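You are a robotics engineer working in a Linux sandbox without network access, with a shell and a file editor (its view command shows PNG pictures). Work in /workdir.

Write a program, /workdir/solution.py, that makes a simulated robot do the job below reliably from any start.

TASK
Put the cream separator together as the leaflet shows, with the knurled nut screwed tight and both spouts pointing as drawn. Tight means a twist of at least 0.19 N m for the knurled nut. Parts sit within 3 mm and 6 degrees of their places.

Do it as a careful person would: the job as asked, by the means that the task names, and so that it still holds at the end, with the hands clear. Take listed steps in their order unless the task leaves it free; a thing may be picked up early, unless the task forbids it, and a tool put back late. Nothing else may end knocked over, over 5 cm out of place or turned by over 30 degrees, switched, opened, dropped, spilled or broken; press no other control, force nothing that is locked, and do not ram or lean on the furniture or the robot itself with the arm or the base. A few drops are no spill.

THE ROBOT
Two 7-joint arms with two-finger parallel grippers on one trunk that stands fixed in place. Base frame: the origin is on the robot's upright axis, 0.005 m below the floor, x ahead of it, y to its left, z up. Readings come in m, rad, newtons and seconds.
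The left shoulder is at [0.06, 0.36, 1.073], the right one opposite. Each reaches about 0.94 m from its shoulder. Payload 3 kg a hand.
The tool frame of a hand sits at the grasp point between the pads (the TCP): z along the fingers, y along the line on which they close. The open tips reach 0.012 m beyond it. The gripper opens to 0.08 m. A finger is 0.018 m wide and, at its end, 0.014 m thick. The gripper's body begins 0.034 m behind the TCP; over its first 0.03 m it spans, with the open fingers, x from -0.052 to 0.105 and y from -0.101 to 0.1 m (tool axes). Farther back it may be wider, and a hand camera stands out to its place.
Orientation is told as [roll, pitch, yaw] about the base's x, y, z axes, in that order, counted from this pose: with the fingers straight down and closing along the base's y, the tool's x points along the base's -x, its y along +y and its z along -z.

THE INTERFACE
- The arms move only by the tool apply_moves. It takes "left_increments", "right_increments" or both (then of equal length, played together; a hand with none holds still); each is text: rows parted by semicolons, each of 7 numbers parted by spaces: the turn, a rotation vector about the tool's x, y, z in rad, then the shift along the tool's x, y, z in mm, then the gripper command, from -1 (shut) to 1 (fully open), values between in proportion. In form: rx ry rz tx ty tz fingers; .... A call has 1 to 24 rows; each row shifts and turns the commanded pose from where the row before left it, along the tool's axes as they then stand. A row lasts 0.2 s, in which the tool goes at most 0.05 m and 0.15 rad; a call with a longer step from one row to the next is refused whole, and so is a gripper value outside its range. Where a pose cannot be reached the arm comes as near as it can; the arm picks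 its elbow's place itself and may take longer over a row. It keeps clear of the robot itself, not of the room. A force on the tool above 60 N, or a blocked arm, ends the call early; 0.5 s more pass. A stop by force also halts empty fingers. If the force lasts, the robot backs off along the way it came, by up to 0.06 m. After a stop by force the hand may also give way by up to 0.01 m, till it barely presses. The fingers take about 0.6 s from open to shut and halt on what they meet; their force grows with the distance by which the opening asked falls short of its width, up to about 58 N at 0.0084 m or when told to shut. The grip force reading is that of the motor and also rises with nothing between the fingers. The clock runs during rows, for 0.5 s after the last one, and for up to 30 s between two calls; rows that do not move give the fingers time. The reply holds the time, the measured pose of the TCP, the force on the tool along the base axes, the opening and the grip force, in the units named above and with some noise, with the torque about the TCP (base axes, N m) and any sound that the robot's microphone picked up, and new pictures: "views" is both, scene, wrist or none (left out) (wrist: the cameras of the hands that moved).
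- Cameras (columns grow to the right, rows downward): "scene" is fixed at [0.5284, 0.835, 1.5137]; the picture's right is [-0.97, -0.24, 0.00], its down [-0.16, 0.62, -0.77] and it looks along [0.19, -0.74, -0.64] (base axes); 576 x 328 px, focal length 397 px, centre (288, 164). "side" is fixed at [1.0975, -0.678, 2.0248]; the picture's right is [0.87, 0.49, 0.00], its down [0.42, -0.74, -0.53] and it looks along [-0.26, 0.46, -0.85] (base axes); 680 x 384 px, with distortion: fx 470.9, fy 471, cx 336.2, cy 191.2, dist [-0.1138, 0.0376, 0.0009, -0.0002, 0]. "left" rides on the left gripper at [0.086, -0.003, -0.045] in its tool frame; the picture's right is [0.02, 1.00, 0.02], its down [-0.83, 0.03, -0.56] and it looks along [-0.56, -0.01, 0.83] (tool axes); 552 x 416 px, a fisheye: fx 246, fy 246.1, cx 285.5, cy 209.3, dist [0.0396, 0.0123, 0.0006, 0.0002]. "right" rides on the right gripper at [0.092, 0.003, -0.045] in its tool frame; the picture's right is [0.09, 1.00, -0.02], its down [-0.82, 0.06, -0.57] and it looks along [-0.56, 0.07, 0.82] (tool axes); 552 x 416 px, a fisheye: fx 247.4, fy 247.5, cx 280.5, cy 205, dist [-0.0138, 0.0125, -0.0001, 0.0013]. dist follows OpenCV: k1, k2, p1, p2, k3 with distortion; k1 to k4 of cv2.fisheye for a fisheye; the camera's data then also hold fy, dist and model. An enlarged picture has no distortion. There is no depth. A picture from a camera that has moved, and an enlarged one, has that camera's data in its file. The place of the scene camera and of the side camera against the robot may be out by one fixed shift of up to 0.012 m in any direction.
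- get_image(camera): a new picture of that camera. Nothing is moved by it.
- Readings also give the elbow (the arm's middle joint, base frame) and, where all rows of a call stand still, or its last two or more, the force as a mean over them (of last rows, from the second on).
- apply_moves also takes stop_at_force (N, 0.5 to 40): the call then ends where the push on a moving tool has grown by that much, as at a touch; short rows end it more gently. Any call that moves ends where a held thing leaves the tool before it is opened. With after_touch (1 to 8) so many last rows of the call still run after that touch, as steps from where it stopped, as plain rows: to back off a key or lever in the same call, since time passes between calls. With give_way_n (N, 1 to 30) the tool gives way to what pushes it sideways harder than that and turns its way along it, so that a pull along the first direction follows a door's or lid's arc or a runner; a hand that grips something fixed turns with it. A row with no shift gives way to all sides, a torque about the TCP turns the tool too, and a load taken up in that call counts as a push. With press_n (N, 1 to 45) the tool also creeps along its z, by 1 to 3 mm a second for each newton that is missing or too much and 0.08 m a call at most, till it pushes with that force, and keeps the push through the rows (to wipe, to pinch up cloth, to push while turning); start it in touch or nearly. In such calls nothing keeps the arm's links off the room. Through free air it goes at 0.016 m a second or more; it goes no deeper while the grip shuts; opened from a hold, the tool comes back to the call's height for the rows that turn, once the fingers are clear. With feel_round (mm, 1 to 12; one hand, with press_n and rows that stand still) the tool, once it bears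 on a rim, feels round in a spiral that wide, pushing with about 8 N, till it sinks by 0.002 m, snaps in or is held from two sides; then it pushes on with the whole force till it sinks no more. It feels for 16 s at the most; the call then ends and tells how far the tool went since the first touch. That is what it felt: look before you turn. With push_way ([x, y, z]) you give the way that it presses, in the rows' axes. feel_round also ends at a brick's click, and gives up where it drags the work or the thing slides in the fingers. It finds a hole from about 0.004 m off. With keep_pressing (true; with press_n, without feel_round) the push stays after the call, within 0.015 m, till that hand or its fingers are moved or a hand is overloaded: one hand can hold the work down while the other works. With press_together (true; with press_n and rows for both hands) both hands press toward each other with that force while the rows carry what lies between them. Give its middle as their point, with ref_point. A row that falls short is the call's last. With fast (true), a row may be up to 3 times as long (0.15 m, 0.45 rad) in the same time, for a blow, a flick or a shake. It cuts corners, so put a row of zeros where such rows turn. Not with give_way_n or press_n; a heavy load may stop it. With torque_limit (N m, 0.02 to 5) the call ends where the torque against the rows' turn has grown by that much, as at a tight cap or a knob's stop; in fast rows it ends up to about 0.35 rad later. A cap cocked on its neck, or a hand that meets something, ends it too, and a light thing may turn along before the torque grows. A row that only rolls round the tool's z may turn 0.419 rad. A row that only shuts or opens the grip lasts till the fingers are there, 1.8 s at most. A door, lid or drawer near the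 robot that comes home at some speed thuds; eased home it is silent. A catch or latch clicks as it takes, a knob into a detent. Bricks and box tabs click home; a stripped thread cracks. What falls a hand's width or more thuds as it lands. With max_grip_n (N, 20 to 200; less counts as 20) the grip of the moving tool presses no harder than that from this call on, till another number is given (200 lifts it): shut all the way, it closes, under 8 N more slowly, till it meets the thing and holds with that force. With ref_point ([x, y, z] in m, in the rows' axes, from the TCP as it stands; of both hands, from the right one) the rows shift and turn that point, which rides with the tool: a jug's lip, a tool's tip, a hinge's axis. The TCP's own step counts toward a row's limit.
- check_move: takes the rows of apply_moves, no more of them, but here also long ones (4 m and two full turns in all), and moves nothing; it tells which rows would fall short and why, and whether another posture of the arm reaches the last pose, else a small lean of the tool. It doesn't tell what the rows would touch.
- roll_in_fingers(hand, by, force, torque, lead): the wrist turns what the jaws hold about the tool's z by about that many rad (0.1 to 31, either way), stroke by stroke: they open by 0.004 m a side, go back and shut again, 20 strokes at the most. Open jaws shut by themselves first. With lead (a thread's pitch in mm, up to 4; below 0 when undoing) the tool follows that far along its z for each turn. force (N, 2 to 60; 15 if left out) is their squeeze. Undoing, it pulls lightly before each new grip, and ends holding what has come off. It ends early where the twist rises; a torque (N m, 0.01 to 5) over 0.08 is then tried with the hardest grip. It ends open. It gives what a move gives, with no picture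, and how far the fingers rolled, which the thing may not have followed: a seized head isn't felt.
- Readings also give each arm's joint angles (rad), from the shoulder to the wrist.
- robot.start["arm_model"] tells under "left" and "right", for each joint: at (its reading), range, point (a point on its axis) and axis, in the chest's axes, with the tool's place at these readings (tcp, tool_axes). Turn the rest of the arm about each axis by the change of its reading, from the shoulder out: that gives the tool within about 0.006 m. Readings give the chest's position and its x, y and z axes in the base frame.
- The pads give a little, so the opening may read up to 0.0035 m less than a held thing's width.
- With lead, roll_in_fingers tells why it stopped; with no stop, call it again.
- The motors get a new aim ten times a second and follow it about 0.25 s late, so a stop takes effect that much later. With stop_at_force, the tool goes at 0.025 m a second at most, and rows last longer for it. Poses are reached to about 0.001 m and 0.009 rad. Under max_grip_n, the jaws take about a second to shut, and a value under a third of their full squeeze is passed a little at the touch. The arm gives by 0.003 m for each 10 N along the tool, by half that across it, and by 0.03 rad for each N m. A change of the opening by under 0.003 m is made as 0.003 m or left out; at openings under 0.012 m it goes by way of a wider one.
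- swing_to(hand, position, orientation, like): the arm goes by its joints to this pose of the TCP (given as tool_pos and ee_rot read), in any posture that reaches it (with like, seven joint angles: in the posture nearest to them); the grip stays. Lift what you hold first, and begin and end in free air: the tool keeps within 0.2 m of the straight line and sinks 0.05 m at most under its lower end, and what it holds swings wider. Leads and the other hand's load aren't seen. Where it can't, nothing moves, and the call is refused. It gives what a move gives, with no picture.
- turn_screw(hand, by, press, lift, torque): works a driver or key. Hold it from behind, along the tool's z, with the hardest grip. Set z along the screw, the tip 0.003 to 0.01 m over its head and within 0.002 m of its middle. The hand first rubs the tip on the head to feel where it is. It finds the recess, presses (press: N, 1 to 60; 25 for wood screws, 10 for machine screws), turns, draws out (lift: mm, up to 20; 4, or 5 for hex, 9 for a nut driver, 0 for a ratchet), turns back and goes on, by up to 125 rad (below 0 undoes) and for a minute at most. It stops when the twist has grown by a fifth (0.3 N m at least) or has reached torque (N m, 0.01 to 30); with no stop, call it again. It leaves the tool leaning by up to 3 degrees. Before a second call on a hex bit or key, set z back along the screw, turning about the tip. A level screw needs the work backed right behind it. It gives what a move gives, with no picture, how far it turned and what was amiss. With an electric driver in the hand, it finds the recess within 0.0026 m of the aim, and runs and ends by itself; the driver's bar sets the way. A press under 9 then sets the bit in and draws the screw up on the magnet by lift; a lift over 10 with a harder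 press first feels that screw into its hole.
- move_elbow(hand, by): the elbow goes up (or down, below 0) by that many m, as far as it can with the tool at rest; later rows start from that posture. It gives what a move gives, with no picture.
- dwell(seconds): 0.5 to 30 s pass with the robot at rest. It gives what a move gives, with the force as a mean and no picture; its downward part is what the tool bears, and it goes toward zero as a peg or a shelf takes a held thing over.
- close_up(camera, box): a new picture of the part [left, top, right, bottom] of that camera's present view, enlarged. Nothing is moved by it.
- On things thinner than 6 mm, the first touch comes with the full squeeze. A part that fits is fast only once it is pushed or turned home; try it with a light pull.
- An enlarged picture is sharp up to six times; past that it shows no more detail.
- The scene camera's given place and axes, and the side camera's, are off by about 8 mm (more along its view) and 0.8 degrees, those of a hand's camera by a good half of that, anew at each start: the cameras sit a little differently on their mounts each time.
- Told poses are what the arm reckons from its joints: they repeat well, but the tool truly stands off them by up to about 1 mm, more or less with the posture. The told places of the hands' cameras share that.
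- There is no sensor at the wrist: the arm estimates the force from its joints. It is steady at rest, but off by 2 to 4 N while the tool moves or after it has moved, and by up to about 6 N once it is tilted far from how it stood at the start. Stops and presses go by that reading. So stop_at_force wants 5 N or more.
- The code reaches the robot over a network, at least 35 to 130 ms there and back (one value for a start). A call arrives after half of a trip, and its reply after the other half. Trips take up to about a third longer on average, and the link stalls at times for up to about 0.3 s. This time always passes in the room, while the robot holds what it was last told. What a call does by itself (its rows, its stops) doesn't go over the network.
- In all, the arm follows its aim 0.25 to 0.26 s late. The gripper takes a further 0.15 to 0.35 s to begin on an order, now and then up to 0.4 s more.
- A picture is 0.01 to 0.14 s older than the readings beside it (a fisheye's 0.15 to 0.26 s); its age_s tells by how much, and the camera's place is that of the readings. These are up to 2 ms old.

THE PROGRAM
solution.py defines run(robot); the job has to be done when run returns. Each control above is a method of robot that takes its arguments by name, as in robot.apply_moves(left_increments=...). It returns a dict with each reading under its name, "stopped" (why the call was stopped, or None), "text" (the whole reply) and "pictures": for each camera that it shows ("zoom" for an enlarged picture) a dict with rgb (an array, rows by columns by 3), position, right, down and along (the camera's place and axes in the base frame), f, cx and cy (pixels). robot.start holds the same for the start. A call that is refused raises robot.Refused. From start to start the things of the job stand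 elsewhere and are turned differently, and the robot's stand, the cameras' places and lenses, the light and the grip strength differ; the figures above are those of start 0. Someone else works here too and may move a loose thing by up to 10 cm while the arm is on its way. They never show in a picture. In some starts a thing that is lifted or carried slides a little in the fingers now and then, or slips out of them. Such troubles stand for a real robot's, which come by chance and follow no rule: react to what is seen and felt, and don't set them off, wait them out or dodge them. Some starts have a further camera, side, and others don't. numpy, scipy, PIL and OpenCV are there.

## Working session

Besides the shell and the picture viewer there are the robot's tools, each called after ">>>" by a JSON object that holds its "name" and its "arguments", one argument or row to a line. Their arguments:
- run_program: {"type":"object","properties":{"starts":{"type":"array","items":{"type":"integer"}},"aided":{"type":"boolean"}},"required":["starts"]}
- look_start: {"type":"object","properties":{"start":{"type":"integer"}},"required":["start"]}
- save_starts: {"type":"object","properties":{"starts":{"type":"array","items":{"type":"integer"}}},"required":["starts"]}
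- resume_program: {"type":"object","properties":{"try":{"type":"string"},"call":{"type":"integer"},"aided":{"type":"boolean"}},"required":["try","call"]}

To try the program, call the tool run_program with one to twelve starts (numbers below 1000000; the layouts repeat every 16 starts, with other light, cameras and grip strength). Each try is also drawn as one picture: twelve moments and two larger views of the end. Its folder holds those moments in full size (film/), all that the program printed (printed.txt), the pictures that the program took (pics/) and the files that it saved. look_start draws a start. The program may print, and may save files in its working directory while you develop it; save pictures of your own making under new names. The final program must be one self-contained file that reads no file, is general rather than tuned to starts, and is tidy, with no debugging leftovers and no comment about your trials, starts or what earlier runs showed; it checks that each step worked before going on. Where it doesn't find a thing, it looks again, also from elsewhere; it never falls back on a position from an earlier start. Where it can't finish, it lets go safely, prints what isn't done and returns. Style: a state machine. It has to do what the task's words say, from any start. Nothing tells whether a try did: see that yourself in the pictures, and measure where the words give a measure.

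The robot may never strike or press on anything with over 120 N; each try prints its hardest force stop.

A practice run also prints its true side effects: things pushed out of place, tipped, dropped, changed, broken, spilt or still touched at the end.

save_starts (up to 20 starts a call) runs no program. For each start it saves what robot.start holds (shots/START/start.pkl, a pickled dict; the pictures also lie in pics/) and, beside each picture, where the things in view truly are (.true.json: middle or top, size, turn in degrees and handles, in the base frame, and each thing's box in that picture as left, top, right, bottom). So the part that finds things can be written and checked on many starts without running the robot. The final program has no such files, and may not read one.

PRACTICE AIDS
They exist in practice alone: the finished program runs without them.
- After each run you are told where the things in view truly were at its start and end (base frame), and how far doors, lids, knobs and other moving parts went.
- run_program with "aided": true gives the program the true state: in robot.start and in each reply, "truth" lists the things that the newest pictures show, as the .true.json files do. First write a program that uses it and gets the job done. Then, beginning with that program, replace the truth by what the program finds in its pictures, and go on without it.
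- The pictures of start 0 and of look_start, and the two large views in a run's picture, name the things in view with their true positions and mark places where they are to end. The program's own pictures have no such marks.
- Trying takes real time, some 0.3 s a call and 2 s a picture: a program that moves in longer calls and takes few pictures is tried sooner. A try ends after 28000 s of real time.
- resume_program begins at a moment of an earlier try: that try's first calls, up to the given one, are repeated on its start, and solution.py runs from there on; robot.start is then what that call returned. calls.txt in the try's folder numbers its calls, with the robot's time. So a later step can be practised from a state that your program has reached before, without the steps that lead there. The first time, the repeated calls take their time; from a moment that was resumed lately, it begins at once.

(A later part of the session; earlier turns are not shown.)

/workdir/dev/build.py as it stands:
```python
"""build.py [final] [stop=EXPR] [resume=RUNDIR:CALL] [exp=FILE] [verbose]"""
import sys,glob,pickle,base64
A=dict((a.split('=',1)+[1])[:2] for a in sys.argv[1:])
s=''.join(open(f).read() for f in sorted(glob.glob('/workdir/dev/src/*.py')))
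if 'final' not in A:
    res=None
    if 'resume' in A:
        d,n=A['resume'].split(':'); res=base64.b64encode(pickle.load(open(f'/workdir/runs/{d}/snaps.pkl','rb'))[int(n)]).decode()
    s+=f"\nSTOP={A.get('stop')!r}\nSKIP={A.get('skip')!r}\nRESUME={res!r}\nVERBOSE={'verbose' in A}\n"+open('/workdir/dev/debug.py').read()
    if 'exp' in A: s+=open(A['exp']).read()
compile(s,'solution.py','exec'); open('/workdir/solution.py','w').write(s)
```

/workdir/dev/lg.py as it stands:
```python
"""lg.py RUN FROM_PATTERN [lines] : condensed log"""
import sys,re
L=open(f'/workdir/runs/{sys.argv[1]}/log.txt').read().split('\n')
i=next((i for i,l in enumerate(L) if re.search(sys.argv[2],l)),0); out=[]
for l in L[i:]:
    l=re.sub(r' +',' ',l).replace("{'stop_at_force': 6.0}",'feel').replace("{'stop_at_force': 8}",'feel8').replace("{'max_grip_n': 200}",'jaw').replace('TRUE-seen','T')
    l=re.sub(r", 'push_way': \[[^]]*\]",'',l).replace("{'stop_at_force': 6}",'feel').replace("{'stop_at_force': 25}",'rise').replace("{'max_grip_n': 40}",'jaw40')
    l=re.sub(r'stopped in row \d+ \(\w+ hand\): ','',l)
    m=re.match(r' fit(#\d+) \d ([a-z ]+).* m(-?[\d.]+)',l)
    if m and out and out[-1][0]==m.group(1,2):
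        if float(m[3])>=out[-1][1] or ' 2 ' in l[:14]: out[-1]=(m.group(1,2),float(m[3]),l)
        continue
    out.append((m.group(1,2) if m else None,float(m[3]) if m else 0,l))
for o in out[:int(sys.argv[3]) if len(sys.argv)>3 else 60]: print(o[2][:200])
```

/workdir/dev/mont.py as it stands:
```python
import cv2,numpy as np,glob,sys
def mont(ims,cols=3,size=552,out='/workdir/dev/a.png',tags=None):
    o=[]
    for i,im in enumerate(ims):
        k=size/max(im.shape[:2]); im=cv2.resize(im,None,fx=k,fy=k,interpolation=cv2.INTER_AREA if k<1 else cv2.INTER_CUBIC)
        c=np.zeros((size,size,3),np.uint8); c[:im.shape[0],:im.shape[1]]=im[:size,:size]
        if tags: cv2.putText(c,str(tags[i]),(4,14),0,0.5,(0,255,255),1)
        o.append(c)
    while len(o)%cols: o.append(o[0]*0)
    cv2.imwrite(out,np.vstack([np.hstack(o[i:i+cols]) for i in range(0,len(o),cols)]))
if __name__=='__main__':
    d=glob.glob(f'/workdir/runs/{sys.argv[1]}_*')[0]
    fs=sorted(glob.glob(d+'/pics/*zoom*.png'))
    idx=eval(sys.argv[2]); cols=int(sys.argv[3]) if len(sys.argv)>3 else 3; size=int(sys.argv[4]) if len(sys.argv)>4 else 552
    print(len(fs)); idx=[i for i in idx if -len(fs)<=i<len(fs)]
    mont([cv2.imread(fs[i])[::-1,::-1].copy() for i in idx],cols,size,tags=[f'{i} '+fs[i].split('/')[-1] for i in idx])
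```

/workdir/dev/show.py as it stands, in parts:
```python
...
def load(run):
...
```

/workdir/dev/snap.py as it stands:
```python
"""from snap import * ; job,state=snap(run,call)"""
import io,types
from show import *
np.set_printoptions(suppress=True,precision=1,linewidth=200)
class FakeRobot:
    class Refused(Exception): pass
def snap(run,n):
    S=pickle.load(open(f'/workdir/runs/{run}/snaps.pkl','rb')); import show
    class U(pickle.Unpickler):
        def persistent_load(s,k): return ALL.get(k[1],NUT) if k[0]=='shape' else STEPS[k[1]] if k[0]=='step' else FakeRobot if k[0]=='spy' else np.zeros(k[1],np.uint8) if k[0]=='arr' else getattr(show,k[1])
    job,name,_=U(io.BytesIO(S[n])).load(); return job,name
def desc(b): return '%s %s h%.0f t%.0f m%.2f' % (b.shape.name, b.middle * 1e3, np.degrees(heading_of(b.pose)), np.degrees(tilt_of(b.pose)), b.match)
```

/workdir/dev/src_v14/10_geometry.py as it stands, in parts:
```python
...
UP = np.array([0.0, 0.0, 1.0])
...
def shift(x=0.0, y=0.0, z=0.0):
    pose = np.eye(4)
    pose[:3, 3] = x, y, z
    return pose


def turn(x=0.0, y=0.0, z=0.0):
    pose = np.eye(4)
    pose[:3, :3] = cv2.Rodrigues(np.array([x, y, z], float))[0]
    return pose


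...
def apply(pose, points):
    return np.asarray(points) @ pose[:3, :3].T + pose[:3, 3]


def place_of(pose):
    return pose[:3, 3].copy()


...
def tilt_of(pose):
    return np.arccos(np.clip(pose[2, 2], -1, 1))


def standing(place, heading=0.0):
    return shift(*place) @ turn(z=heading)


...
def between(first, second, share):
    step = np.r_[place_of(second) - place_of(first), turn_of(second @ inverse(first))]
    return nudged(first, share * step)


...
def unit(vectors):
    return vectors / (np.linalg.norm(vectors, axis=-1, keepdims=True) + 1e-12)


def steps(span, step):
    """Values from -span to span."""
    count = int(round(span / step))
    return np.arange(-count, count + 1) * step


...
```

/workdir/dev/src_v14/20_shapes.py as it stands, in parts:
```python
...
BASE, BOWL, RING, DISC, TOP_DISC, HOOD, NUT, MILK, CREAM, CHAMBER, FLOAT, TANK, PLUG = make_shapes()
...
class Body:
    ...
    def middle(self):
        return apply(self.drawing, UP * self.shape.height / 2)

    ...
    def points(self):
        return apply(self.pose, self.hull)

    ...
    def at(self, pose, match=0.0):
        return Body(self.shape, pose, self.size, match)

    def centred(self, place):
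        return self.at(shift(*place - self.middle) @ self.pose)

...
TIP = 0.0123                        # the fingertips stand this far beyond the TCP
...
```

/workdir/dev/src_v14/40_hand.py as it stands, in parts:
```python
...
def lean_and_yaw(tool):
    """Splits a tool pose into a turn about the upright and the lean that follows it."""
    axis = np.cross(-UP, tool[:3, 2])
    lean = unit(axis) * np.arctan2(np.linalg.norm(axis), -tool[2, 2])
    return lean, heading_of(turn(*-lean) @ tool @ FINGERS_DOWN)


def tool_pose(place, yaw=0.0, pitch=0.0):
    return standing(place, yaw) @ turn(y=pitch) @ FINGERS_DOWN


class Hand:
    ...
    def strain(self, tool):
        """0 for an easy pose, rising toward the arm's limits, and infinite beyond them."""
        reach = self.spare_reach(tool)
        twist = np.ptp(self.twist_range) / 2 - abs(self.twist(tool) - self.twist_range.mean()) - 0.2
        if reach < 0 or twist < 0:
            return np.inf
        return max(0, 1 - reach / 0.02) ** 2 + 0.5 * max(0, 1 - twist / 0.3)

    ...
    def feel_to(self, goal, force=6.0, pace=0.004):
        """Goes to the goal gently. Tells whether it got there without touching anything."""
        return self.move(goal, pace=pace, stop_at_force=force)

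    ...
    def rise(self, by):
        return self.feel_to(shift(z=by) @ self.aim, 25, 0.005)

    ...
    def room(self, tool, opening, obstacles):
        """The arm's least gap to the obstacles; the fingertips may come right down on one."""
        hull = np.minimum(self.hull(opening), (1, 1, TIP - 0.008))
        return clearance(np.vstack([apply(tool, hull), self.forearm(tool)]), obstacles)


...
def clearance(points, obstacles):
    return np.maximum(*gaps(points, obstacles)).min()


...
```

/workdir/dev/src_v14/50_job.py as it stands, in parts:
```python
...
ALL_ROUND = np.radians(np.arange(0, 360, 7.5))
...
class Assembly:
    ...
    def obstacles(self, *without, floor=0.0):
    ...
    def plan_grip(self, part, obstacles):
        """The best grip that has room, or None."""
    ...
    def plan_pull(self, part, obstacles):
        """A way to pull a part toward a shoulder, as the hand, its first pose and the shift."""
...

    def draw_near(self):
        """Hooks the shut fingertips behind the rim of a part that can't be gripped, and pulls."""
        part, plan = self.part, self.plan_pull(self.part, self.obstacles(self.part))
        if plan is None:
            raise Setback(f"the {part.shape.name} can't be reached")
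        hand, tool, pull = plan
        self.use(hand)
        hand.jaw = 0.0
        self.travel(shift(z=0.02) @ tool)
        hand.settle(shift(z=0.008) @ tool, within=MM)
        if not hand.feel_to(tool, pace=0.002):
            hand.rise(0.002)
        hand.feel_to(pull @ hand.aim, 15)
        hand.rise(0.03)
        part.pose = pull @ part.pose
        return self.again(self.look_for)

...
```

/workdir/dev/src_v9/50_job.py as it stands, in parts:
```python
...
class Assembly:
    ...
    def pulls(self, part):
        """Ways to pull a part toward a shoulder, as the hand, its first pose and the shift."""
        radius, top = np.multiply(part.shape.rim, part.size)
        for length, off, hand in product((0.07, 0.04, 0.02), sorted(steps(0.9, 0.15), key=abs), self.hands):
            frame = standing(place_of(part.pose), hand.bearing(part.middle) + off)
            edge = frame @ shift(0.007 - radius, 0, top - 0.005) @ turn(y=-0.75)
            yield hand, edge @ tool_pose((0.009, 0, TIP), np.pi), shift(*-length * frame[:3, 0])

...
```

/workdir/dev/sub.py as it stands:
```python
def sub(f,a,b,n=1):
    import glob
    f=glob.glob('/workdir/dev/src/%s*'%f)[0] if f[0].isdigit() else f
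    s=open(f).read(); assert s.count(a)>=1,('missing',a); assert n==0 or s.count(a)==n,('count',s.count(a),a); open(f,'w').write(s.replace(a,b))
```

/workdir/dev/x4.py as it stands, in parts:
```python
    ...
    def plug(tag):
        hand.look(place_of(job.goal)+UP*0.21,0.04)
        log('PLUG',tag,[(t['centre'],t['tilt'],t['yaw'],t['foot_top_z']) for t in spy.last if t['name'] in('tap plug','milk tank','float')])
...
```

View /workdir/runs/096_start111/film.png

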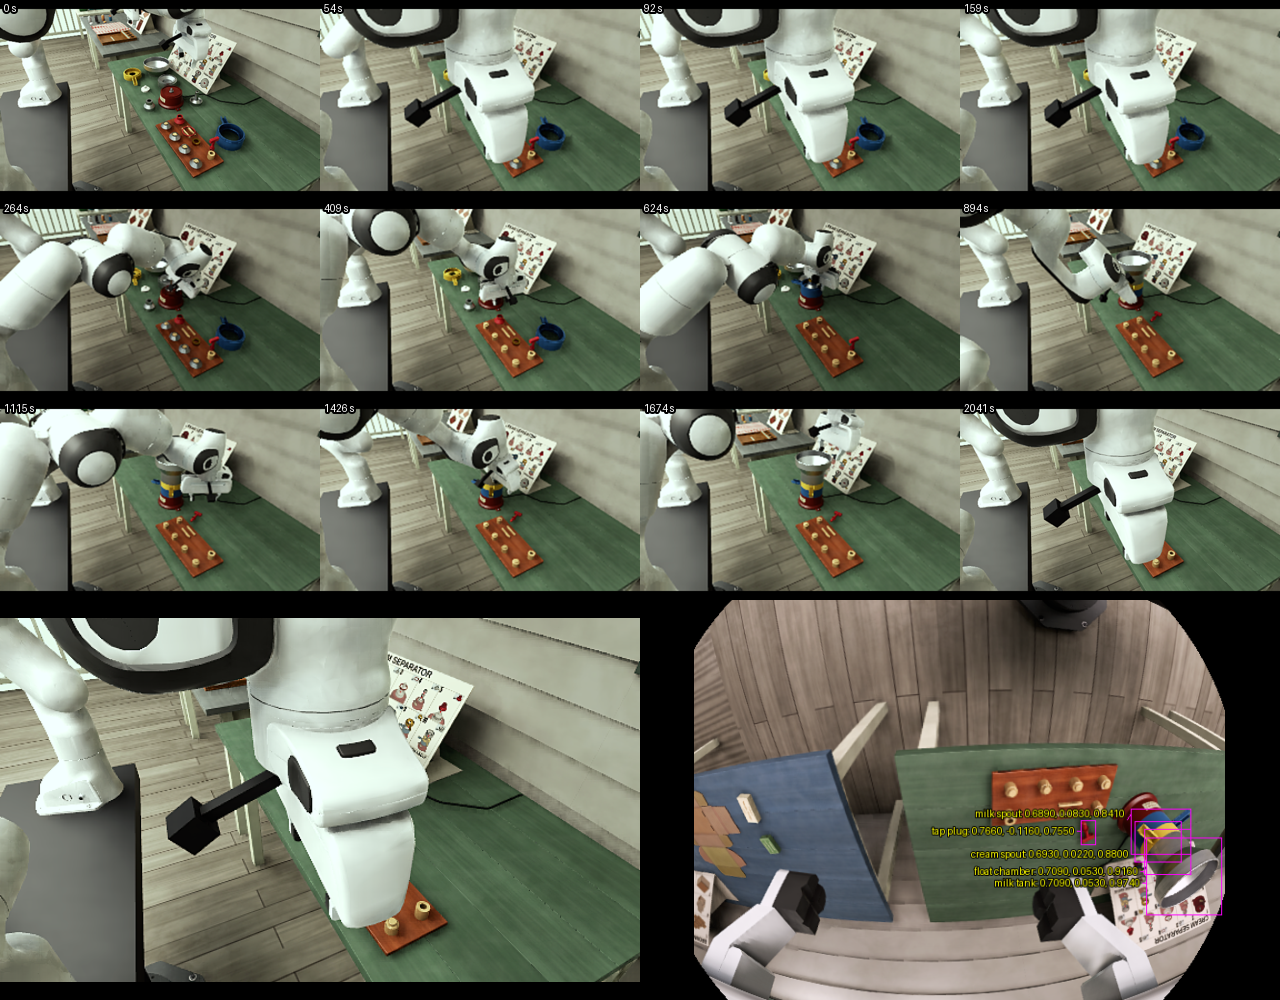

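```bash
cd /workdir/dev && python3 - <<'EOF'
from sub import sub
sub('50','''    def draw_near(self):
        """Hooks the shut fingertips behind the rim of a part that can't be gripped, and pulls."""
        part, plan = self.part, self.plan_pull(self.part, self.obstacles(self.part))
        if plan is None:
''','''    def plan_drag(self, plug, obstacles):
        """Likewise a way to press on the lying plug and slide it out to where it can be gripped."""
        outward = unit((plug.middle - self.built[0].middle) * (1, 1, 0))
        widened = obstacles + (0, 0, 0.015, 0)
        presses = [standing(apply(plug.drawing, UP * z) + UP * 0.003, yaw) @ turn(y=lean)
                   @ tool_pose((-0.009 * np.sign(lean), 0, TIP))
                   for z, lean, yaw in product((74, 10), (0, 0.25, -0.25, 0.5, 0.75), ALL_ROUND[::2])]
        for length, off in product((0.04, 0.08, 0.12), sorted(steps(1.75, 0.25), key=abs)):
            pull = shift(*length * apply(turn(z=off), outward))
            moved = plug.at(pull @ plug.pose)
            if (self.table_top.find_simplex(moved.points[:, :2]).max() >= 0
                    and clearance(moved.points, widened[1:]) > 0 and self.plan_grip(moved, widened)):
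                for tool, hand in product(presses, self.hands):
                    if all(hand.strain(pose) < 1 and hand.room(pose, 0.0, obstacles) > 0.006
                           for pose in (tool, between(tool, pull @ tool, 0.5), pull @ tool)):
                        return hand, tool, pull
        return None

    def draw_near(self):
        """Sets the shut fingertips behind the rim of a part that can't be gripped, or on it, and pulls."""
        part = self.part
        pressed = part.shape is PLUG and tilt_of(part.pose) > 1
        plan = (self.plan_drag if pressed else self.plan_pull)(part, self.obstacles(part))
        if plan is None:
''')
sub('50','''        if not hand.feel_to(tool, pace=0.002):
            hand.rise(0.002)
''','''        if not (hand.feel_to(tool, pace=0.002) or pressed):
            hand.rise(0.002)
''')
EOF
python3 build.py; head -5 show.py; cat > pd.py <<'EOF'
from snap import *
import time,sys
job,name=snap('096_start111',409); self=job
part=job.part
t=time.time(); p=job.plan_drag(part,job.obstacles(part)); print(time.time()-t)
if p: print(p[0].side, place_of(p[1])*1e3, lean_and_yaw(p[1]), place_of(p[2])*1e3)
c=job.built[0].middle; print(c, job.table_top.points[np.unique(job.table_top.convex_hull)]*1e3)
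rng=np.random.default_rng(0); job.setbacks=1
for r in (0.10,0.13,0.17,0.21):
    row=''
    for a in np.radians(np.arange(0,360,30)):
        row+=' '
        for h in (0,1,2):
            b=part.at(turn(z=rng.uniform(0,6.3))@part.pose).centred(np.r_[c[:2]+r*np.array([np.cos(a),np.sin(a)]),part.middle[2]])
            if np.linalg.norm((b.points-c)[:,:2],axis=1).min()<0.072 or clearance(b.points,np.array(job.fixtures))<0: row+='.'; continue
            job.loose=[b]; job.part=b; ob=job.obstacles(b)
            row+='g' if job.plan_grip(b,ob) else 'd' if job.plan_drag(b,ob) else 'X'
    print(r,row,flush=True)
EOF
time python3 pd.py
```

```text
"""show.py RUN "call numbers" cols size [raw] : pictures of those looks with the last fit drawn"""
import sys,glob,pickle,cv2,numpy as np,json,os
from mont import mont
G={}
exec(''.join(open(f).read() for f in sorted(glob.glob('/workdir/dev/src/*.py'))).replace('@dataclass','@dataclass'),sys.modules['__main__'].__dict__ if __name__=='__main__' else globals())
0.10913228988647461
right [794.4 -97.7 767.9] (array([ 0., -0.,  0.]), np.float64(1.8325957145940461)) [ 21.9 -33.5   0. ]
[0.7 0.1 0.8] [[ 630.  -365.5]
 [ 836.3 -298.4]
 [ 746.9  395.6]
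 [ 575.9   39.3]
 [ 576.5  401.8]
 [ 834.    -3.4]]
0.1  X.X .X. ... X.X .X. X.X ... .XX .X. ... ... .X.
0.13  XXX XXX gXd XXg dXX dgX XXX dXd X.. ... gXX XXX
0.17  XXX XXX ggg ggd dgg gdg ggg ggg ... ... ddg XXX
0.21  .XX .X. ggg ggg ggg ggg ggg ggg ... ... ggX XXd
real	2m34.111s
user	2m5.971s
sys	0m28.327s
```

```bash
cd /workdir/dev && cat > pd2.py <<'EOF'
from snap import *
job,name=snap('096_start111',409); self=job
part=job.part; c=job.built[0].middle
print(np.array(job.obstacles(part))[1:]*1e3-(c[0]*1e3,c[1]*1e3,0,job.table*1e3))
rng=np.random.default_rng(0); job.setbacks=1
for r in (0.13,):
    for a in np.radians([60,90,120,150,180,210,300,330]):
        for h in (0,1):
            plug=part.at(turn(z=rng.uniform(0,6.3))@part.pose).centred(np.r_[c[:2]+r*np.array([np.cos(a),np.sin(a)]),part.middle[2]])
            job.loose=[plug]; job.part=plug; obstacles=job.obstacles(plug)
            outward = unit((plug.middle - self.built[0].middle) * (1, 1, 0)); widened = obstacles + (0, 0, 0.015, 0)
            presses = [standing(apply(plug.drawing, UP * z) + UP * 0.003, yaw) @ turn(y=lean) @ tool_pose((-0.009 * np.sign(lean), 0, TIP)) for z, lean, yaw in product((74, 10), (0, 0.25, -0.25, 0.5, 0.75), ALL_ROUND[::2])]
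            n=sum(hand.strain(t)<1 and hand.room(t,0.,obstacles)>0.006 for t in presses for hand in self.hands)
            n2=sum(hand.strain(t)<1 and hand.room(t,0.,obstacles[1:])>0.006 for t in presses for hand in self.hands)
            k=np.zeros(3,int)
            for length, off in product((0.04, 0.08, 0.12), sorted(steps(1.75, 0.25), key=abs)):
                pull = shift(*length * apply(turn(z=off), outward)); moved = plug.at(pull @ plug.pose)
                if self.table_top.find_simplex(moved.points[:, :2]).max() >= 0:
                    k[0]+=1
                    if clearance(moved.points, widened[1:]) > 0:
                        k[1]+=1; k[2]+=bool(self.plan_grip(moved,widened))
            print(round(np.degrees(a)),n,n2,k)
EOF
python3 pd2.py | awk 'NR<22 || NR>60'
```

```text
[[   0.     0.    72.2    8.2]
 [   0.     0.    64.9   14.4]
 [   0.     0.    59.3   68. ]
 [   0.     0.    55.5   71.8]
 [   0.     0.    53.7   74.2]
 [   0.     0.     5.2   86.6]
 [   0.     0.     3.1   90.7]
 [  -0.4    0.8   34.    93. ]
 [  -0.4    0.8   14.4   96.7]
 [  -0.4    0.8   10.3  149.7]
 [  -0.4    0.8    9.1  151.3]
 [   0.     0.    30.3   86.6]
 [  -0.6    0.2   24.7   87.6]
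 [  -0.6    0.3   14.4  101. ]
 [   0.4    0.4   24.7   92.1]
 [   0.4    0.4   14.4  105.5]
 [  -0.     0.2   24.7   97.3]
 [  -0.1    0.2   14.4  110.7]
 [   0.     0.2   24.7  101.4]
 [  -0.1    0.4   14.4  114.8]
 [   0.1    0.    24.7  105.6]
 [ 197.3  437.4   40.    41.9]
 [ 302.6    9.3   40.    83.2]
 [ 295.3   48.6   40.    83.4]
 [ 288.    87.9   40.    83.5]
 [ 280.7  127.3   40.    83.7]
 [ 273.4  166.6   40.    83.8]
 [ 266.1  205.9   40.    84. ]
 [ 258.9  245.3   40.    84.1]
 [ 251.6  284.6   40.    84.3]
 [ 244.3  323.9   40.    84.4]
 [ 237.   363.3   40.    84.6]
 [ 229.7  402.6   40.    84.7]
 [ 222.4  441.9   40.    84.9]
 [ 327.7   13.8   40.   126.2]
 [ 320.4   53.1   40.   126.4]
 [ 313.1   92.4   40.   126.5]
 [ 305.8  131.8   40.   126.7]
 [ 298.5  171.1   40.   126.8]
 [ 291.2  210.4   40.   127. ]
 [ 284.   249.8   40.   127.1]
 [ 276.7  289.1   40.   127.3]
 [ 269.4  328.4   40.   127.4]
 [ 262.1  367.7   40.   127.6]
 [ 254.8  407.1   40.   127.7]
 [ 247.5  446.4   40.   127.9]
 [ 352.8   18.2   40.   169.2]
 [ 345.5   57.6   40.   169.4]
 [ 338.2   96.9   40.   169.5]
 [ 330.9  136.2   40.   169.7]
 [ 323.6  175.6   40.   169.8]
 [ 316.3  214.9   40.   170. ]
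 [ 309.1  254.2   40.   170.1]
 [ 301.8  293.6   40.   170.3]
 [ 294.5  332.9   40.   170.4]
 [ 287.2  372.2   40.   170.6]
 [ 279.9  411.6   40.   170.7]
 [ 272.6  450.9   40.   170.9]
 [ 377.9   22.7   40.   212.2]
 [ 370.6   62.1   40.   212.4]
 [ 363.3  101.4   40.   212.5]
 [ 356.   140.7   40.   212.7]
 [ 348.7  180.1   40.   212.8]
 [ 341.4  219.4   40.   213. ]
 [ 334.2  258.7   40.   213.1]
 [ 326.9  298.    40.   213.3]
 [ 319.6  337.4   40.   213.5]
 [ 312.3  376.7   40.   213.6]
 [ 305.   416.    40.   213.8]
 [ 297.7  455.4   40.   213.9]
 [ 403.    27.2   40.   255.2]
 [ 395.7   66.5   40.   255.4]
 [ 388.4  105.9   40.   255.5]
 [ 381.1  145.2   40.   255.7]
 [ 373.8  184.5   40.   255.9]
 [ 366.5  223.9   40.   256. ]
 [ 359.3  263.2   40.   256.2]
 [ 352.   302.5   40.   256.3]
 [ 344.7  341.9   40.   256.5]
 [ 337.4  381.2   40.   256.6]
 [ 330.1  420.5   40.   256.8]
 [ 322.8  459.8   40.   256.9]
 [ -97.4 -265.1   13.4   38.1]
 [  -0.8 -272.7   26.8   10.3]
 [ -38.7 -277.5   26.8   10.3]
 [ -77.5 -282.4   26.8   10.3]
 [-115.4 -287.1   26.8   10.3]
 [  -5.7 -233.9   26.8   10.3]
 [ -43.5 -238.6   26.8   10.3]
 [ -82.4 -243.5   26.8   10.3]
 [-120.3 -248.2   26.8   10.3]
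 [ -33.3 -179.2   13.4   38.1]
 [  -4.5 -409.3   13.4   38.1]
 [-106.9 -188.4   13.4   38.1]
 [ -10.4 -196.    26.8   10.3]
 [ -48.2 -200.8   26.8   10.3]
 [ -87.1 -205.6   26.8   10.3]
 [-125.  -210.4   26.8   10.3]
 [ -15.3 -157.2   26.8   10.3]
 [ -53.1 -161.9   26.8   10.3]
 [ -92.  -166.8   26.8   10.3]
 [-129.8 -171.5   26.8   10.3]
 [ -78.1 -418.7   13.4   38.1]
 [  18.5 -426.3   26.8   10.3]
 [ -19.4 -431.    26.8   10.3]
 [ -58.2 -435.9   26.8   10.3]
 [ -96.1 -440.7   26.8   10.3]
 [  13.6 -387.4   26.8   10.3]
 [ -24.3 -392.2   26.8   10.3]
 [ -63.1 -397.1   26.8   10.3]
 [-101.  -401.8   26.8   10.3]
 [ -87.7 -341.9   13.4   38.1]
 [   8.8 -349.5   26.8   10.3]
 [ -29.  -354.3   26.8   10.3]
 [ -67.9 -359.2   26.8   10.3]
 [-105.7 -363.9   26.8   10.3]
 [   4.  -310.7   26.8   10.3]
 [ -33.9 -315.4   26.8   10.3]
 [ -72.8 -320.3   26.8   10.3]
 [-110.6 -325.    26.8   10.3]
 [ -21.  -281.9   19.6   19.6]
 [ -24.1 -257.4   19.6   19.6]
 [ -27.2 -232.8   19.6   19.6]]
60 6 6 [31 23 23]
60 3 3 [31 31  0]
90 10 10 [45 35 16]
90 8 8 [45 36 17]
120 0 0 [42 28 19]
120 0 0 [42 30 15]
150 0 0 [23 16  6]
150 10 10 [29 17 10]
180 26 26 [20 15  0]
180 35 35 [27 15 15]
210 9 9 [30  9  8]
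210 15 15 [30 11 11]
300 0 0 [41 20  5]
300 0 0 [40 24  8]
330 0 0 [20 15  1]
330 0 0 [20 14  5]
```

```bash
cd /workdir/dev && python3 - <<'EOF'
from sub import sub
sub('50','''        presses = [standing(apply(plug.drawing, UP * z) + UP * 0.003, yaw) @ turn(y=lean)
                   @ tool_pose((-0.009 * np.sign(lean), 0, TIP))
                   for z, lean, yaw in product((74, 10), (0, 0.25, -0.25, 0.5, 0.75), ALL_ROUND[::2])]
''','''        spots = apply(plug.drawing, np.array([(0, 0, 74), (-14, 0, 76), (14, 0, 76), (0, 0, 8)])) + UP * 0.003
        presses = [standing(spot, yaw) @ turn(y=lean) @ tool_pose((-0.009 * np.sign(lean), 0, TIP))
                   for spot, lean, yaw in product(spots, (0, 0.3, -0.3, 0.6, 0.9), ALL_ROUND[::2])]

        def free(hand, tool):
            return hand.strain(tool) < 1 and hand.room(tool, 0.0, obstacles) > 0.004

        presses = [(hand, tool) for tool, hand in product(presses, self.hands) if free(hand, tool)]
''')
sub('50','''                for tool, hand in product(presses, self.hands):
                    if all(hand.strain(pose) < 1 and hand.room(pose, 0.0, obstacles) > 0.006
                           for pose in (tool, between(tool, pull @ tool, 0.5), pull @ tool)):
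                        return hand, tool, pull
''','''                for hand, tool in presses:
                    if all(free(hand, between(tool, pull @ tool, share)) for share in (0.3, 0.6, 1.0)):
                        return hand, tool, pull
''')
EOF
python3 build.py; sed -i 's/(0.10,0.13,0.17,0.21)/(0.11,0.13,0.15)/; s/np.arange(0,360,30)/np.arange(60,330,30)/' pd.py; time python3 pd.py
```

```text
1.4391138553619385
right [794.4 -97.7 767.9] (array([ 0., -0.,  0.]), np.float64(1.8325957145940461)) [ 21.9 -33.5   0. ]
[0.7 0.1 0.8] [[ 630.  -365.5]
 [ 836.3 -298.4]
 [ 746.9  395.6]
 [ 575.9   39.3]
 [ 576.5  401.8]
 [ 834.    -3.4]]
0.11  .X. ddd ..d ..d ..d X.. XX. ... X.X
0.13  dgg gdd ddd dgg XXX XXX ... ... gdd
0.15  ddd dXd ddd ddd XgX XXg ... ... ddd
real	2m14.031s
user	1m47.595s
sys	0m26.548s
```

```bash
cd /workdir/dev && python3 build.py resume=096_start111:409 && python3 lg.py 096_start111 "tap plug" 30 | head -30
```

```text
 locate#72 1 first 0.68 tap plug [ 719.6 -335.3 756. ] h4.6 t0.1 m0.72 
 locate#77 1 first 0.68 cream spout [576.4 401.7 746.9] h-95.4 t0.2 m0.71 
 locate#81 1 first 0.66 bowl bottom [833.9 -3.4 746.8] h-3.1 t0.2 m0.75 
 locate#85 1 first 0.64 float [608.1 213.5 746.4] h-9.7 t0.4 m0.72 
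 knurled nut [ 685.8 -269. 756.2] h0.0 t0.0 m0.88 
 cone disc [ 610.7 -212. 765.5] h0.0 t0.0 m0.85 
 top disc [ 674.7 -126. 765.5] h0.0 t0.0 m0.83 
 cone disc [ 601.1 -135.2 765.5] h0.0 t0.0 m0.82 
 cone disc [ 630. -365.5 765.5] h0.0 t0.0 m0.79 
 cone disc [ 620.3 -288.8 765.5] h0.0 t0.0 m0.78 
 milk spout [ 836.3 -298.4 745.9] h67.7 t0.0 m0.78 
 float chamber [754.3 222.3 745.9] h0.0 t0.0 m0.76 
 rubber ring [ 684. -204.2 765.5] h0.0 t0.0 m0.73 
 milk tank [746.9 395.6 745.9] h0.0 t0.0 m0.71 
 bowl hood [575.9 39.3 745.8] h-25.6 t0.0 m0.68 
 tap plug [ 719.6 -335.2 756. ] h4.6 t0.0 m0.71 
 cream spout [576.5 401.8 746.9] h-95.3 t0.0 m0.71 
 bowl bottom [834. -3.4 746.8] h-3.1 t0.0 m0.74 
 float [608. 213.6 746.4] h-9.7 t0.0 m0.69 
@85 t186 r244/327MB map_board bowl bottom left
@85 t186 r244/327MB choose bowl bottom left
 grip bowl bottom left yaw 157 lean 0.45 reach 0.017 room 0.012
@85 t186 r244/327MB approach bowl bottom left
 fit#87 1 bowl bottom [834.3 -3.5 746.5] h-3.1 t0.0 m0.73 
 fit#89 2 bowl bottom [834.2 -3.5 746.7] h-3.1 t0.0 m0.63 
@89 t194 r254/327MB take bowl bottom left
 #95 feel8 [834.1 -3.7 799.6] F [1.4, -0.4, 0.4] Tz 0.42 o 0.0366 0.1 
 #96 jaw40 [834.1 -3.7 799.7] F [1.3, -0.6, 1.4] Tz 0.42 o 0.0194 39.7 
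 #97 rise [834.1 -4. 829.4] F [0.5, -0.5, -3.2] Tz 0.08 o 0.0194 38.8 
@97 t206 r266/327MB carry bowl bottom left
```

>>> {"name": "resume_program", "arguments": {
  "try": "096_start111",
  "call": 409,
  "aided": true
}}

```text
start 111: the program ran to its end; ended at 2003 s after 262 calls; force stops 1, the hardest at 60 N; side effects: none; picture: runs/097_start111/film.png
truly, at the start (base frame, m): bowl bottom middle [0.834, -0.003, 0.784], turned -87.0 degrees; rubber ring middle [0.683, -0.204, 0.767]; cone disc middle [0.601, -0.135, 0.774], turned -98.0 degrees; cone disc middle [0.61, -0.211, 0.774], turned -60.0 degrees; cone disc middle [0.62, -0.288, 0.774], turned 31.0 degrees; cone disc middle [0.63, -0.365, 0.774], turned 73.0 degrees; top disc middle [0.674, -0.125, 0.781], turned -129.0 degrees; bowl hood middle [0.576, 0.04, 0.772], turned -101.0 degrees; milk spout middle [0.849, -0.265, 0.773], turned 68.0 degrees; cream spout middle [0.573, 0.367, 0.765], turned -95.0 degrees; float chamber middle [0.754, 0.222, 0.77], turned -68.0 degrees; float middle [0.608, 0.214, 0.762], turned -79.0 degrees; milk tank middle [0.746, 0.396, 0.786], turned -94.0 degrees; tap plug middle [0.719, -0.334, 0.799], turned -175.0 degrees; knurled nut middle [0.686, -0.268, 0.763], turned -35.0 degrees; drying board middle [0.652, -0.245, 0.765], turned -83.0 degrees
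truly, at the end (base frame, m): bowl bottom middle [0.707, 0.054, 0.859], turned -92.0 degrees; rubber ring middle [0.708, 0.055, 0.83]; cone disc middle [0.707, 0.054, 0.839], turned -96.0 degrees; cone disc middle [0.707, 0.054, 0.844], turned -66.0 degrees; cone disc middle [0.707, 0.054, 0.848], turned 24.0 degrees; cone disc middle [0.707, 0.054, 0.853], turned 84.0 degrees; top disc middle [0.707, 0.054, 0.864], turned -126.0 degrees; bowl hood middle [0.707, 0.054, 0.857], turned -110.0 degrees; milk spout middle [0.687, 0.083, 0.841], turned 126.0 degrees; cream spout middle [0.698, 0.022, 0.88], turned -106.0 degrees; float chamber middle [0.709, 0.057, 0.916], turned -61.0 degrees; float middle [0.711, 0.058, 0.921], turned -80.0 degrees; milk tank middle [0.709, 0.058, 0.974], turned -103.0 degrees; tap plug middle [0.766, -0.116, 0.755], turned -56.0 degrees; knurled nut middle [0.707, 0.054, 0.891], turned 112.0 degrees
draw_near: the right arm didn't get there (stopped in row 23 (right hand): the arm was blocked (forearm on something outside); the commanded pose is now the measured one)
draw_near: the right arm didn't get there (stopped in row 22 (right hand): the arm was blocked (forearm on something outside); the commanded pose is now the measured one)
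draw_near: the right arm didn't get there (stopped in row 22 (right hand): the arm was blocked (forearm on something outside); the commanded pose is now the measured one)
draw_near: the right arm didn't get there (stopped in row 22 (right hand): the force on the tool passed its limit at 60 N (the readings are from after the stop); the commanded pose is now the measured one)
draw_near: the right arm didn't get there (stopped in row 20 (right hand): the arm was blocked (forearm on something outside); the commanded pose is now the measured one)
draw_near: the right arm didn't get there (stopped in row 21 (right hand): the arm was blocked; the commanded pose is now the measured one)
draw_near: the right arm didn't get there (stopped in row 21 (right hand): the arm was blocked; the commanded pose is now the measured one)
draw_near: the right arm didn't get there (stopped in row 21 (right hand): the arm was blocked (forearm on something outside); the commanded pose is now the measured one)
draw_near: the right arm didn't get there (stopped in row 21 (right hand): the arm was blocked; the commanded pose is now the measured one)
draw_near: the right arm didn't get there (stopped in row 19 (right hand): the arm was blocked (forearm on something outside); the commanded pose is now the measured one)
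draw_near: the right arm didn't get there (stopped in row 18 (right hand): the arm was blocked (forearm on something outside); the commanded pose is now the measured one)
draw_near: the right arm didn't get there (stopped in row 16 (right hand): the arm was blocked (forearm on something outside); the commanded pose is now the measured one)
Not done: the tap plug wasn't seen to sit as drawn.
done 14, real 1735 s
```

```bash
cd /workdir/dev && head -12 ../runs/097_start111/log.txt | cut -c1-330; python3 - <<'EOF'
import pickle,numpy as np
np.set_printoptions(suppress=True,precision=2,linewidth=200)
J=np.array(pickle.load(open('/workdir/runs/097_start111/joints.pkl','rb')))
for r in J[:6]: print(r[0],r[8:15],r[18:21])
EOF
ls ../runs/097_start111/film; grep -n "^41[0-3]" ../runs/097_start111/calls.txt | cut -c1-200
```

```text
@409 t0 r0/86MB choose tap plug right
@409 t0 r0/91MB draw_near tap plug right
      #410  {} [796.9 -99.6 842.8] F [-0.4, 0.1, 0.0] Tz -0.13 o 0.0 30.5 the right forearm leant on something, up to 63 N | stopped in row 23 (right hand): the arm was blocked (forearm on something outside); the commanded pose is now the measured one
PRINT draw_near: the right arm didn't get there (stopped in row 23 (right hand): the arm was blocked (forearm on something outside); the commanded pose is now the measured one)
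@410 t866 r9/98MB recover tap plug right
      #411  {'stop_at_force': 25} [796.3 -98.8 922.5] F [-0.1, -0.5, -0.5] Tz -0.23 o 0.0 30.6 the right forearm leant on something, up to 8 N
@411 t870 r15/98MB look_for tap plug right
    locate#419 193 first 0.00 tap plug [ 731.  -139.8  757.8] h123.5 t93.9 m0.55 TRUE-seen [-0.2  0.5  0.1] yaw -56.0 tilt 94 z [0.742, 0.768]
     tap plug [ 731.  -139.8  757.8] h123.5 t93.9 m0.55 TRUE-seen [-0.2  0.5  0.1] yaw -56.0 tilt 94 z [0.742, 0.768]
@419 t888 r87/240MB choose tap plug right
@419 t888 r87/240MB draw_near tap plug right
      #420  {} [ 802.4 -100.6  843.2] F [-0.4, 0.3, -1.4] Tz -0.13 o 0.0 30.3 the right forearm leant on something, up to 35 N | stopped in row 22 (right hand): the arm was blocked (forearm on something outside); the commanded pose is now the measured one
410.0 [ 0.2   1.07  0.24  1.   -0.24  1.09 -1.4 ] [ 0.8  -0.1   0.84]
411.0 [ 0.2   0.96  0.25  0.99 -0.22  1.21 -1.41] [ 0.8  -0.1   0.92]
412.0 [ 0.24  0.57  0.07  1.09 -0.15  1.7  -0.48] [ 0.71 -0.19  1.12]
414.0 [0.27 0.28 0.01 1.52 0.01 1.39 0.28] [ 0.67 -0.18  1.14]
416.0 [ 0.14  0.64  0.14  1.53 -0.1   0.98 -0.83] [ 0.74 -0.18  0.93]
418.0 [ 1.05  0.57 -0.72  2.3  -0.55 -0.18  1.07] [ 0.62 -0.13  0.86]
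00_0s.png
01_54s.png
02_92s.png
03_159s.png
04_264s.png
05_409s.png
06_624s.png
07_866s.png
08_1113s.png
09_1383s.png
10_1649s.png
11_2003s.png
410:410 866.5 s apply_moves
411:411 870.3 s apply_moves
412:412 873.1 s apply_moves
413:413 873.6 s close_up
```

View /workdir/runs/097_start111/film.png

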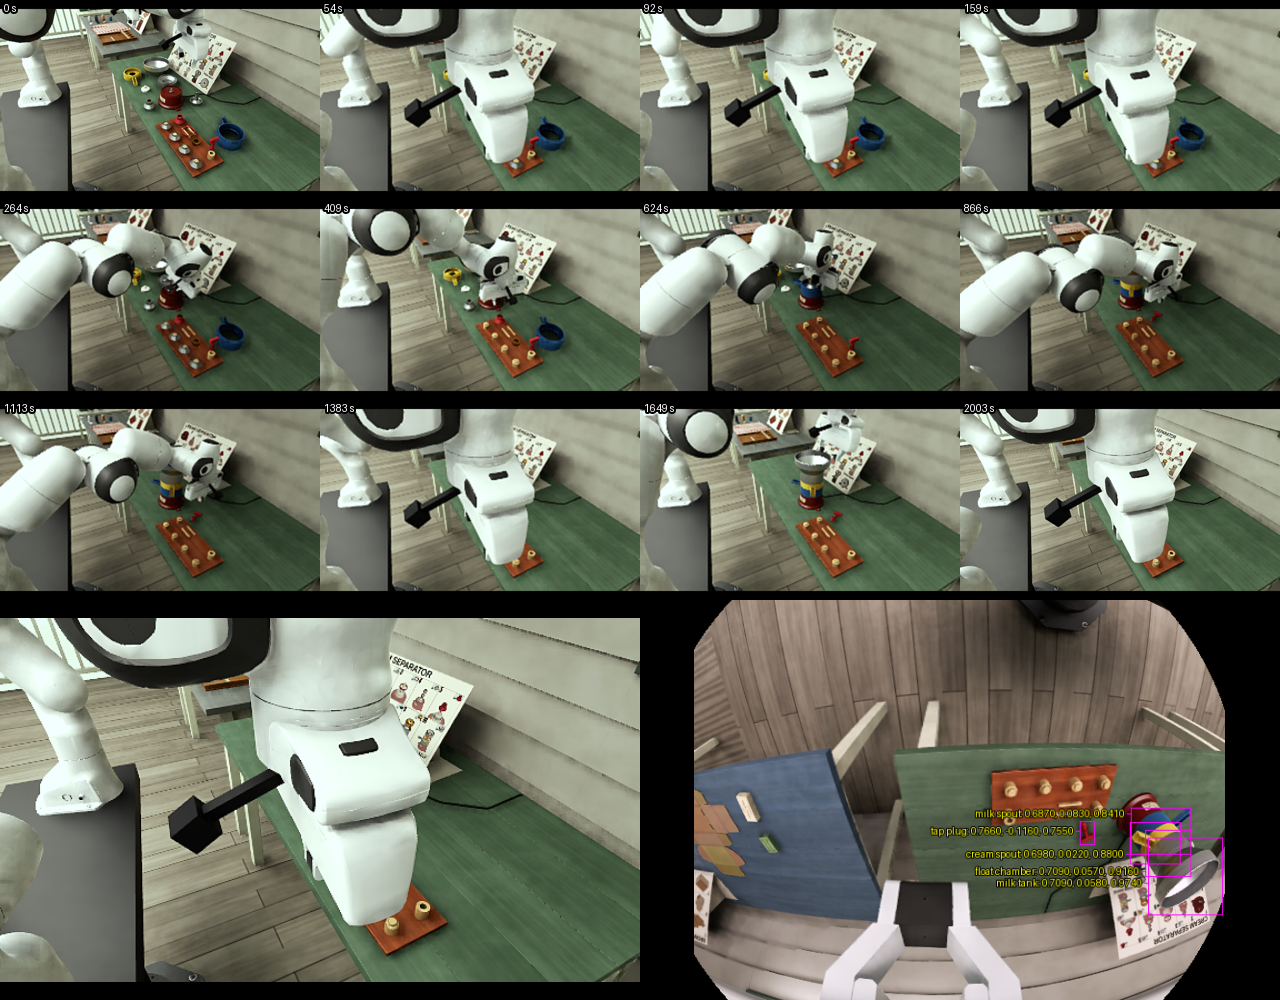

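```bash
cd /workdir/runs && grep -l "leant" */log.txt | tr '\n' ' '; echo; grep -h -o "the [a-z]* [a-z ]* leant on [^|]*" 0[89]*/log.txt | sed 's/, up to.*//' | sort | uniq -c; grep "leant" 08*/log.txt 09[0-6]*/log.txt | cut -c1-220 | head -20; cd ../dev; python3 - <<'EOF'
import cv2,numpy as np
a=[cv2.imread(f) for f in ['/workdir/runs/097_start111/film/07_866s.png','/workdir/start0/pics/000_side.png']]
print([x.shape for x in a])
a=[cv2.resize(x,(960,int(960*x.shape[0]/x.shape[1])),interpolation=cv2.INTER_CUBIC) for x in a]
cv2.imwrite('a.png',np.vstack(a))
EOF
```

```text
033_start0/log.txt 097_start111/log.txt 
     23 the right forearm leant on something
[(400, 640, 3), (384, 680, 3)]
```

View /workdir/dev/a.png

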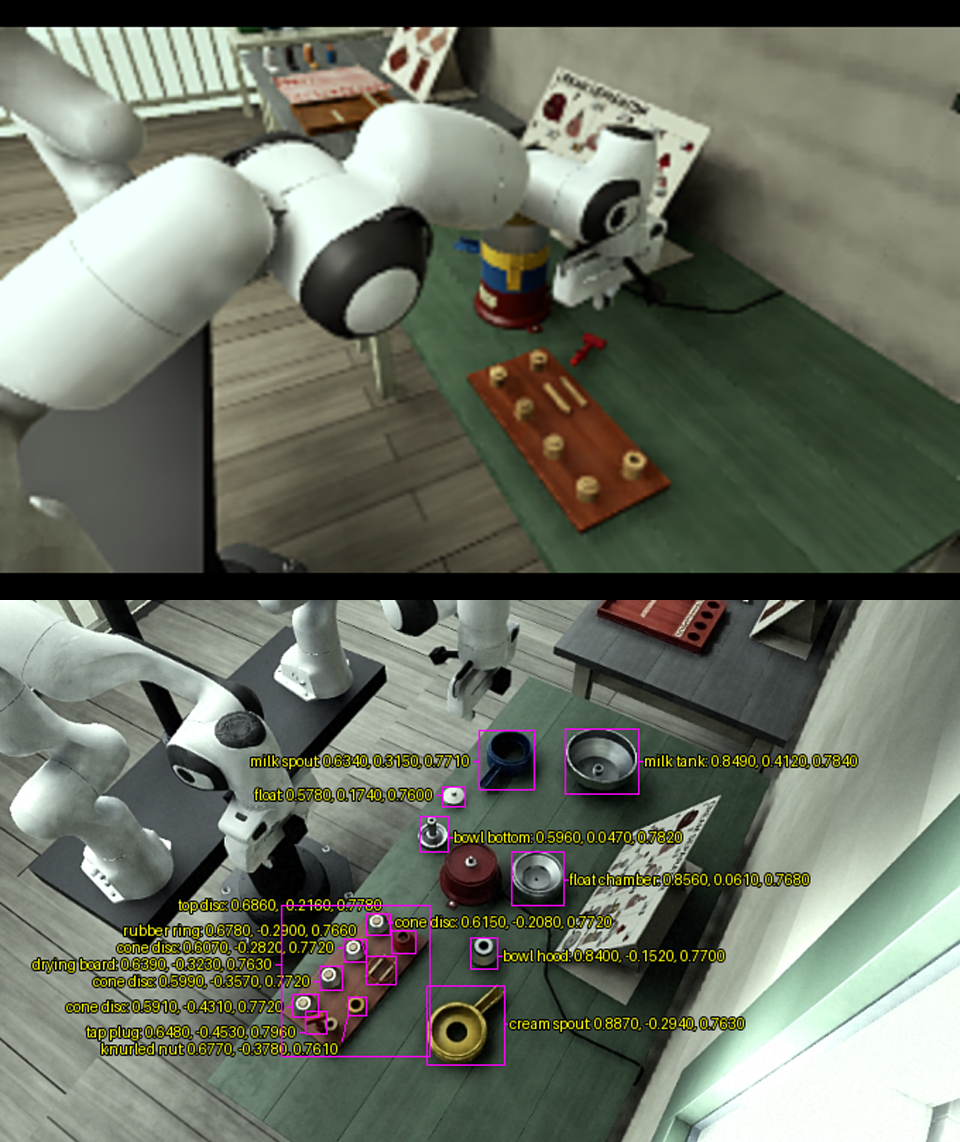

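```bash
cd /workdir/dev; python3 - <<'EOF'
import cv2,numpy as np,glob
fs=sorted(glob.glob('/workdir/shots/*/pics/000_side.png'))[:12]
print(fs)
a=[cv2.resize(cv2.imread(f),(480,272),interpolation=cv2.INTER_AREA) for f in fs[:9]]
while len(a)<9: a.append(a[0]*0)
cv2.imwrite('a.png',np.vstack([np.hstack(a[i:i+3]) for i in (0,3,6)]))
import pickle
s=pickle.load(open('/workdir/shots/0/start.pkl','rb'))
np.set_printoptions(suppress=True,precision=3,linewidth=200)
for k in ('left','right'): print(k,np.array(s['arm_model'][k]['axis']).round(2).tolist(),s['arm_model'][k]['range'])
EOF
```

```text
['/workdir/shots/0/pics/000_side.png', '/workdir/shots/1/pics/000_side.png', '/workdir/shots/10/pics/000_side.png', '/workdir/shots/11/pics/000_side.png', '/workdir/shots/12/pics/000_side.png', '/workdir/shots/13/pics/000_side.png', '/workdir/shots/14/pics/000_side.png', '/workdir/shots/15/pics/000_side.png', '/workdir/shots/2/pics/000_side.png', '/workdir/shots/3/pics/000_side.png', '/workdir/shots/4/pics/000_side.png', '/workdir/shots/5/pics/000_side.png']
left [[0.0, 0.0, -1.0], [0.24, 0.97, 0.0], [-0.19, 0.05, -0.98], [0.32, 0.95, -0.02], [-0.9, 0.3, 0.32], [0.32, 0.95, -0.0], [-0.0, 0.0, 1.0]] [[-2.86234, 2.86234], [-1.72788, 1.72788], [-2.86234, 2.86234], [0.10472, 3.03687], [-2.86234, 2.86234], [-0.57596, 3.12414], [-3.64774, 2.07694]]
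right [[0.0, 0.0, 1.0], [-0.1, 1.0, 0.0], [-0.29, -0.03, 0.96], [-0.22, 0.97, -0.04], [0.82, 0.17, -0.55], [-0.2, 0.98, 0.0], [-0.0, 0.0, -1.0]] [[-2.86234, 2.86234], [-1.72788, 1.72788], [-2.86234, 2.86234], [0.10472, 3.03687], [-2.86234, 2.86234], [-0.57596, 3.12414], [-3.64774, 2.07694]]
```

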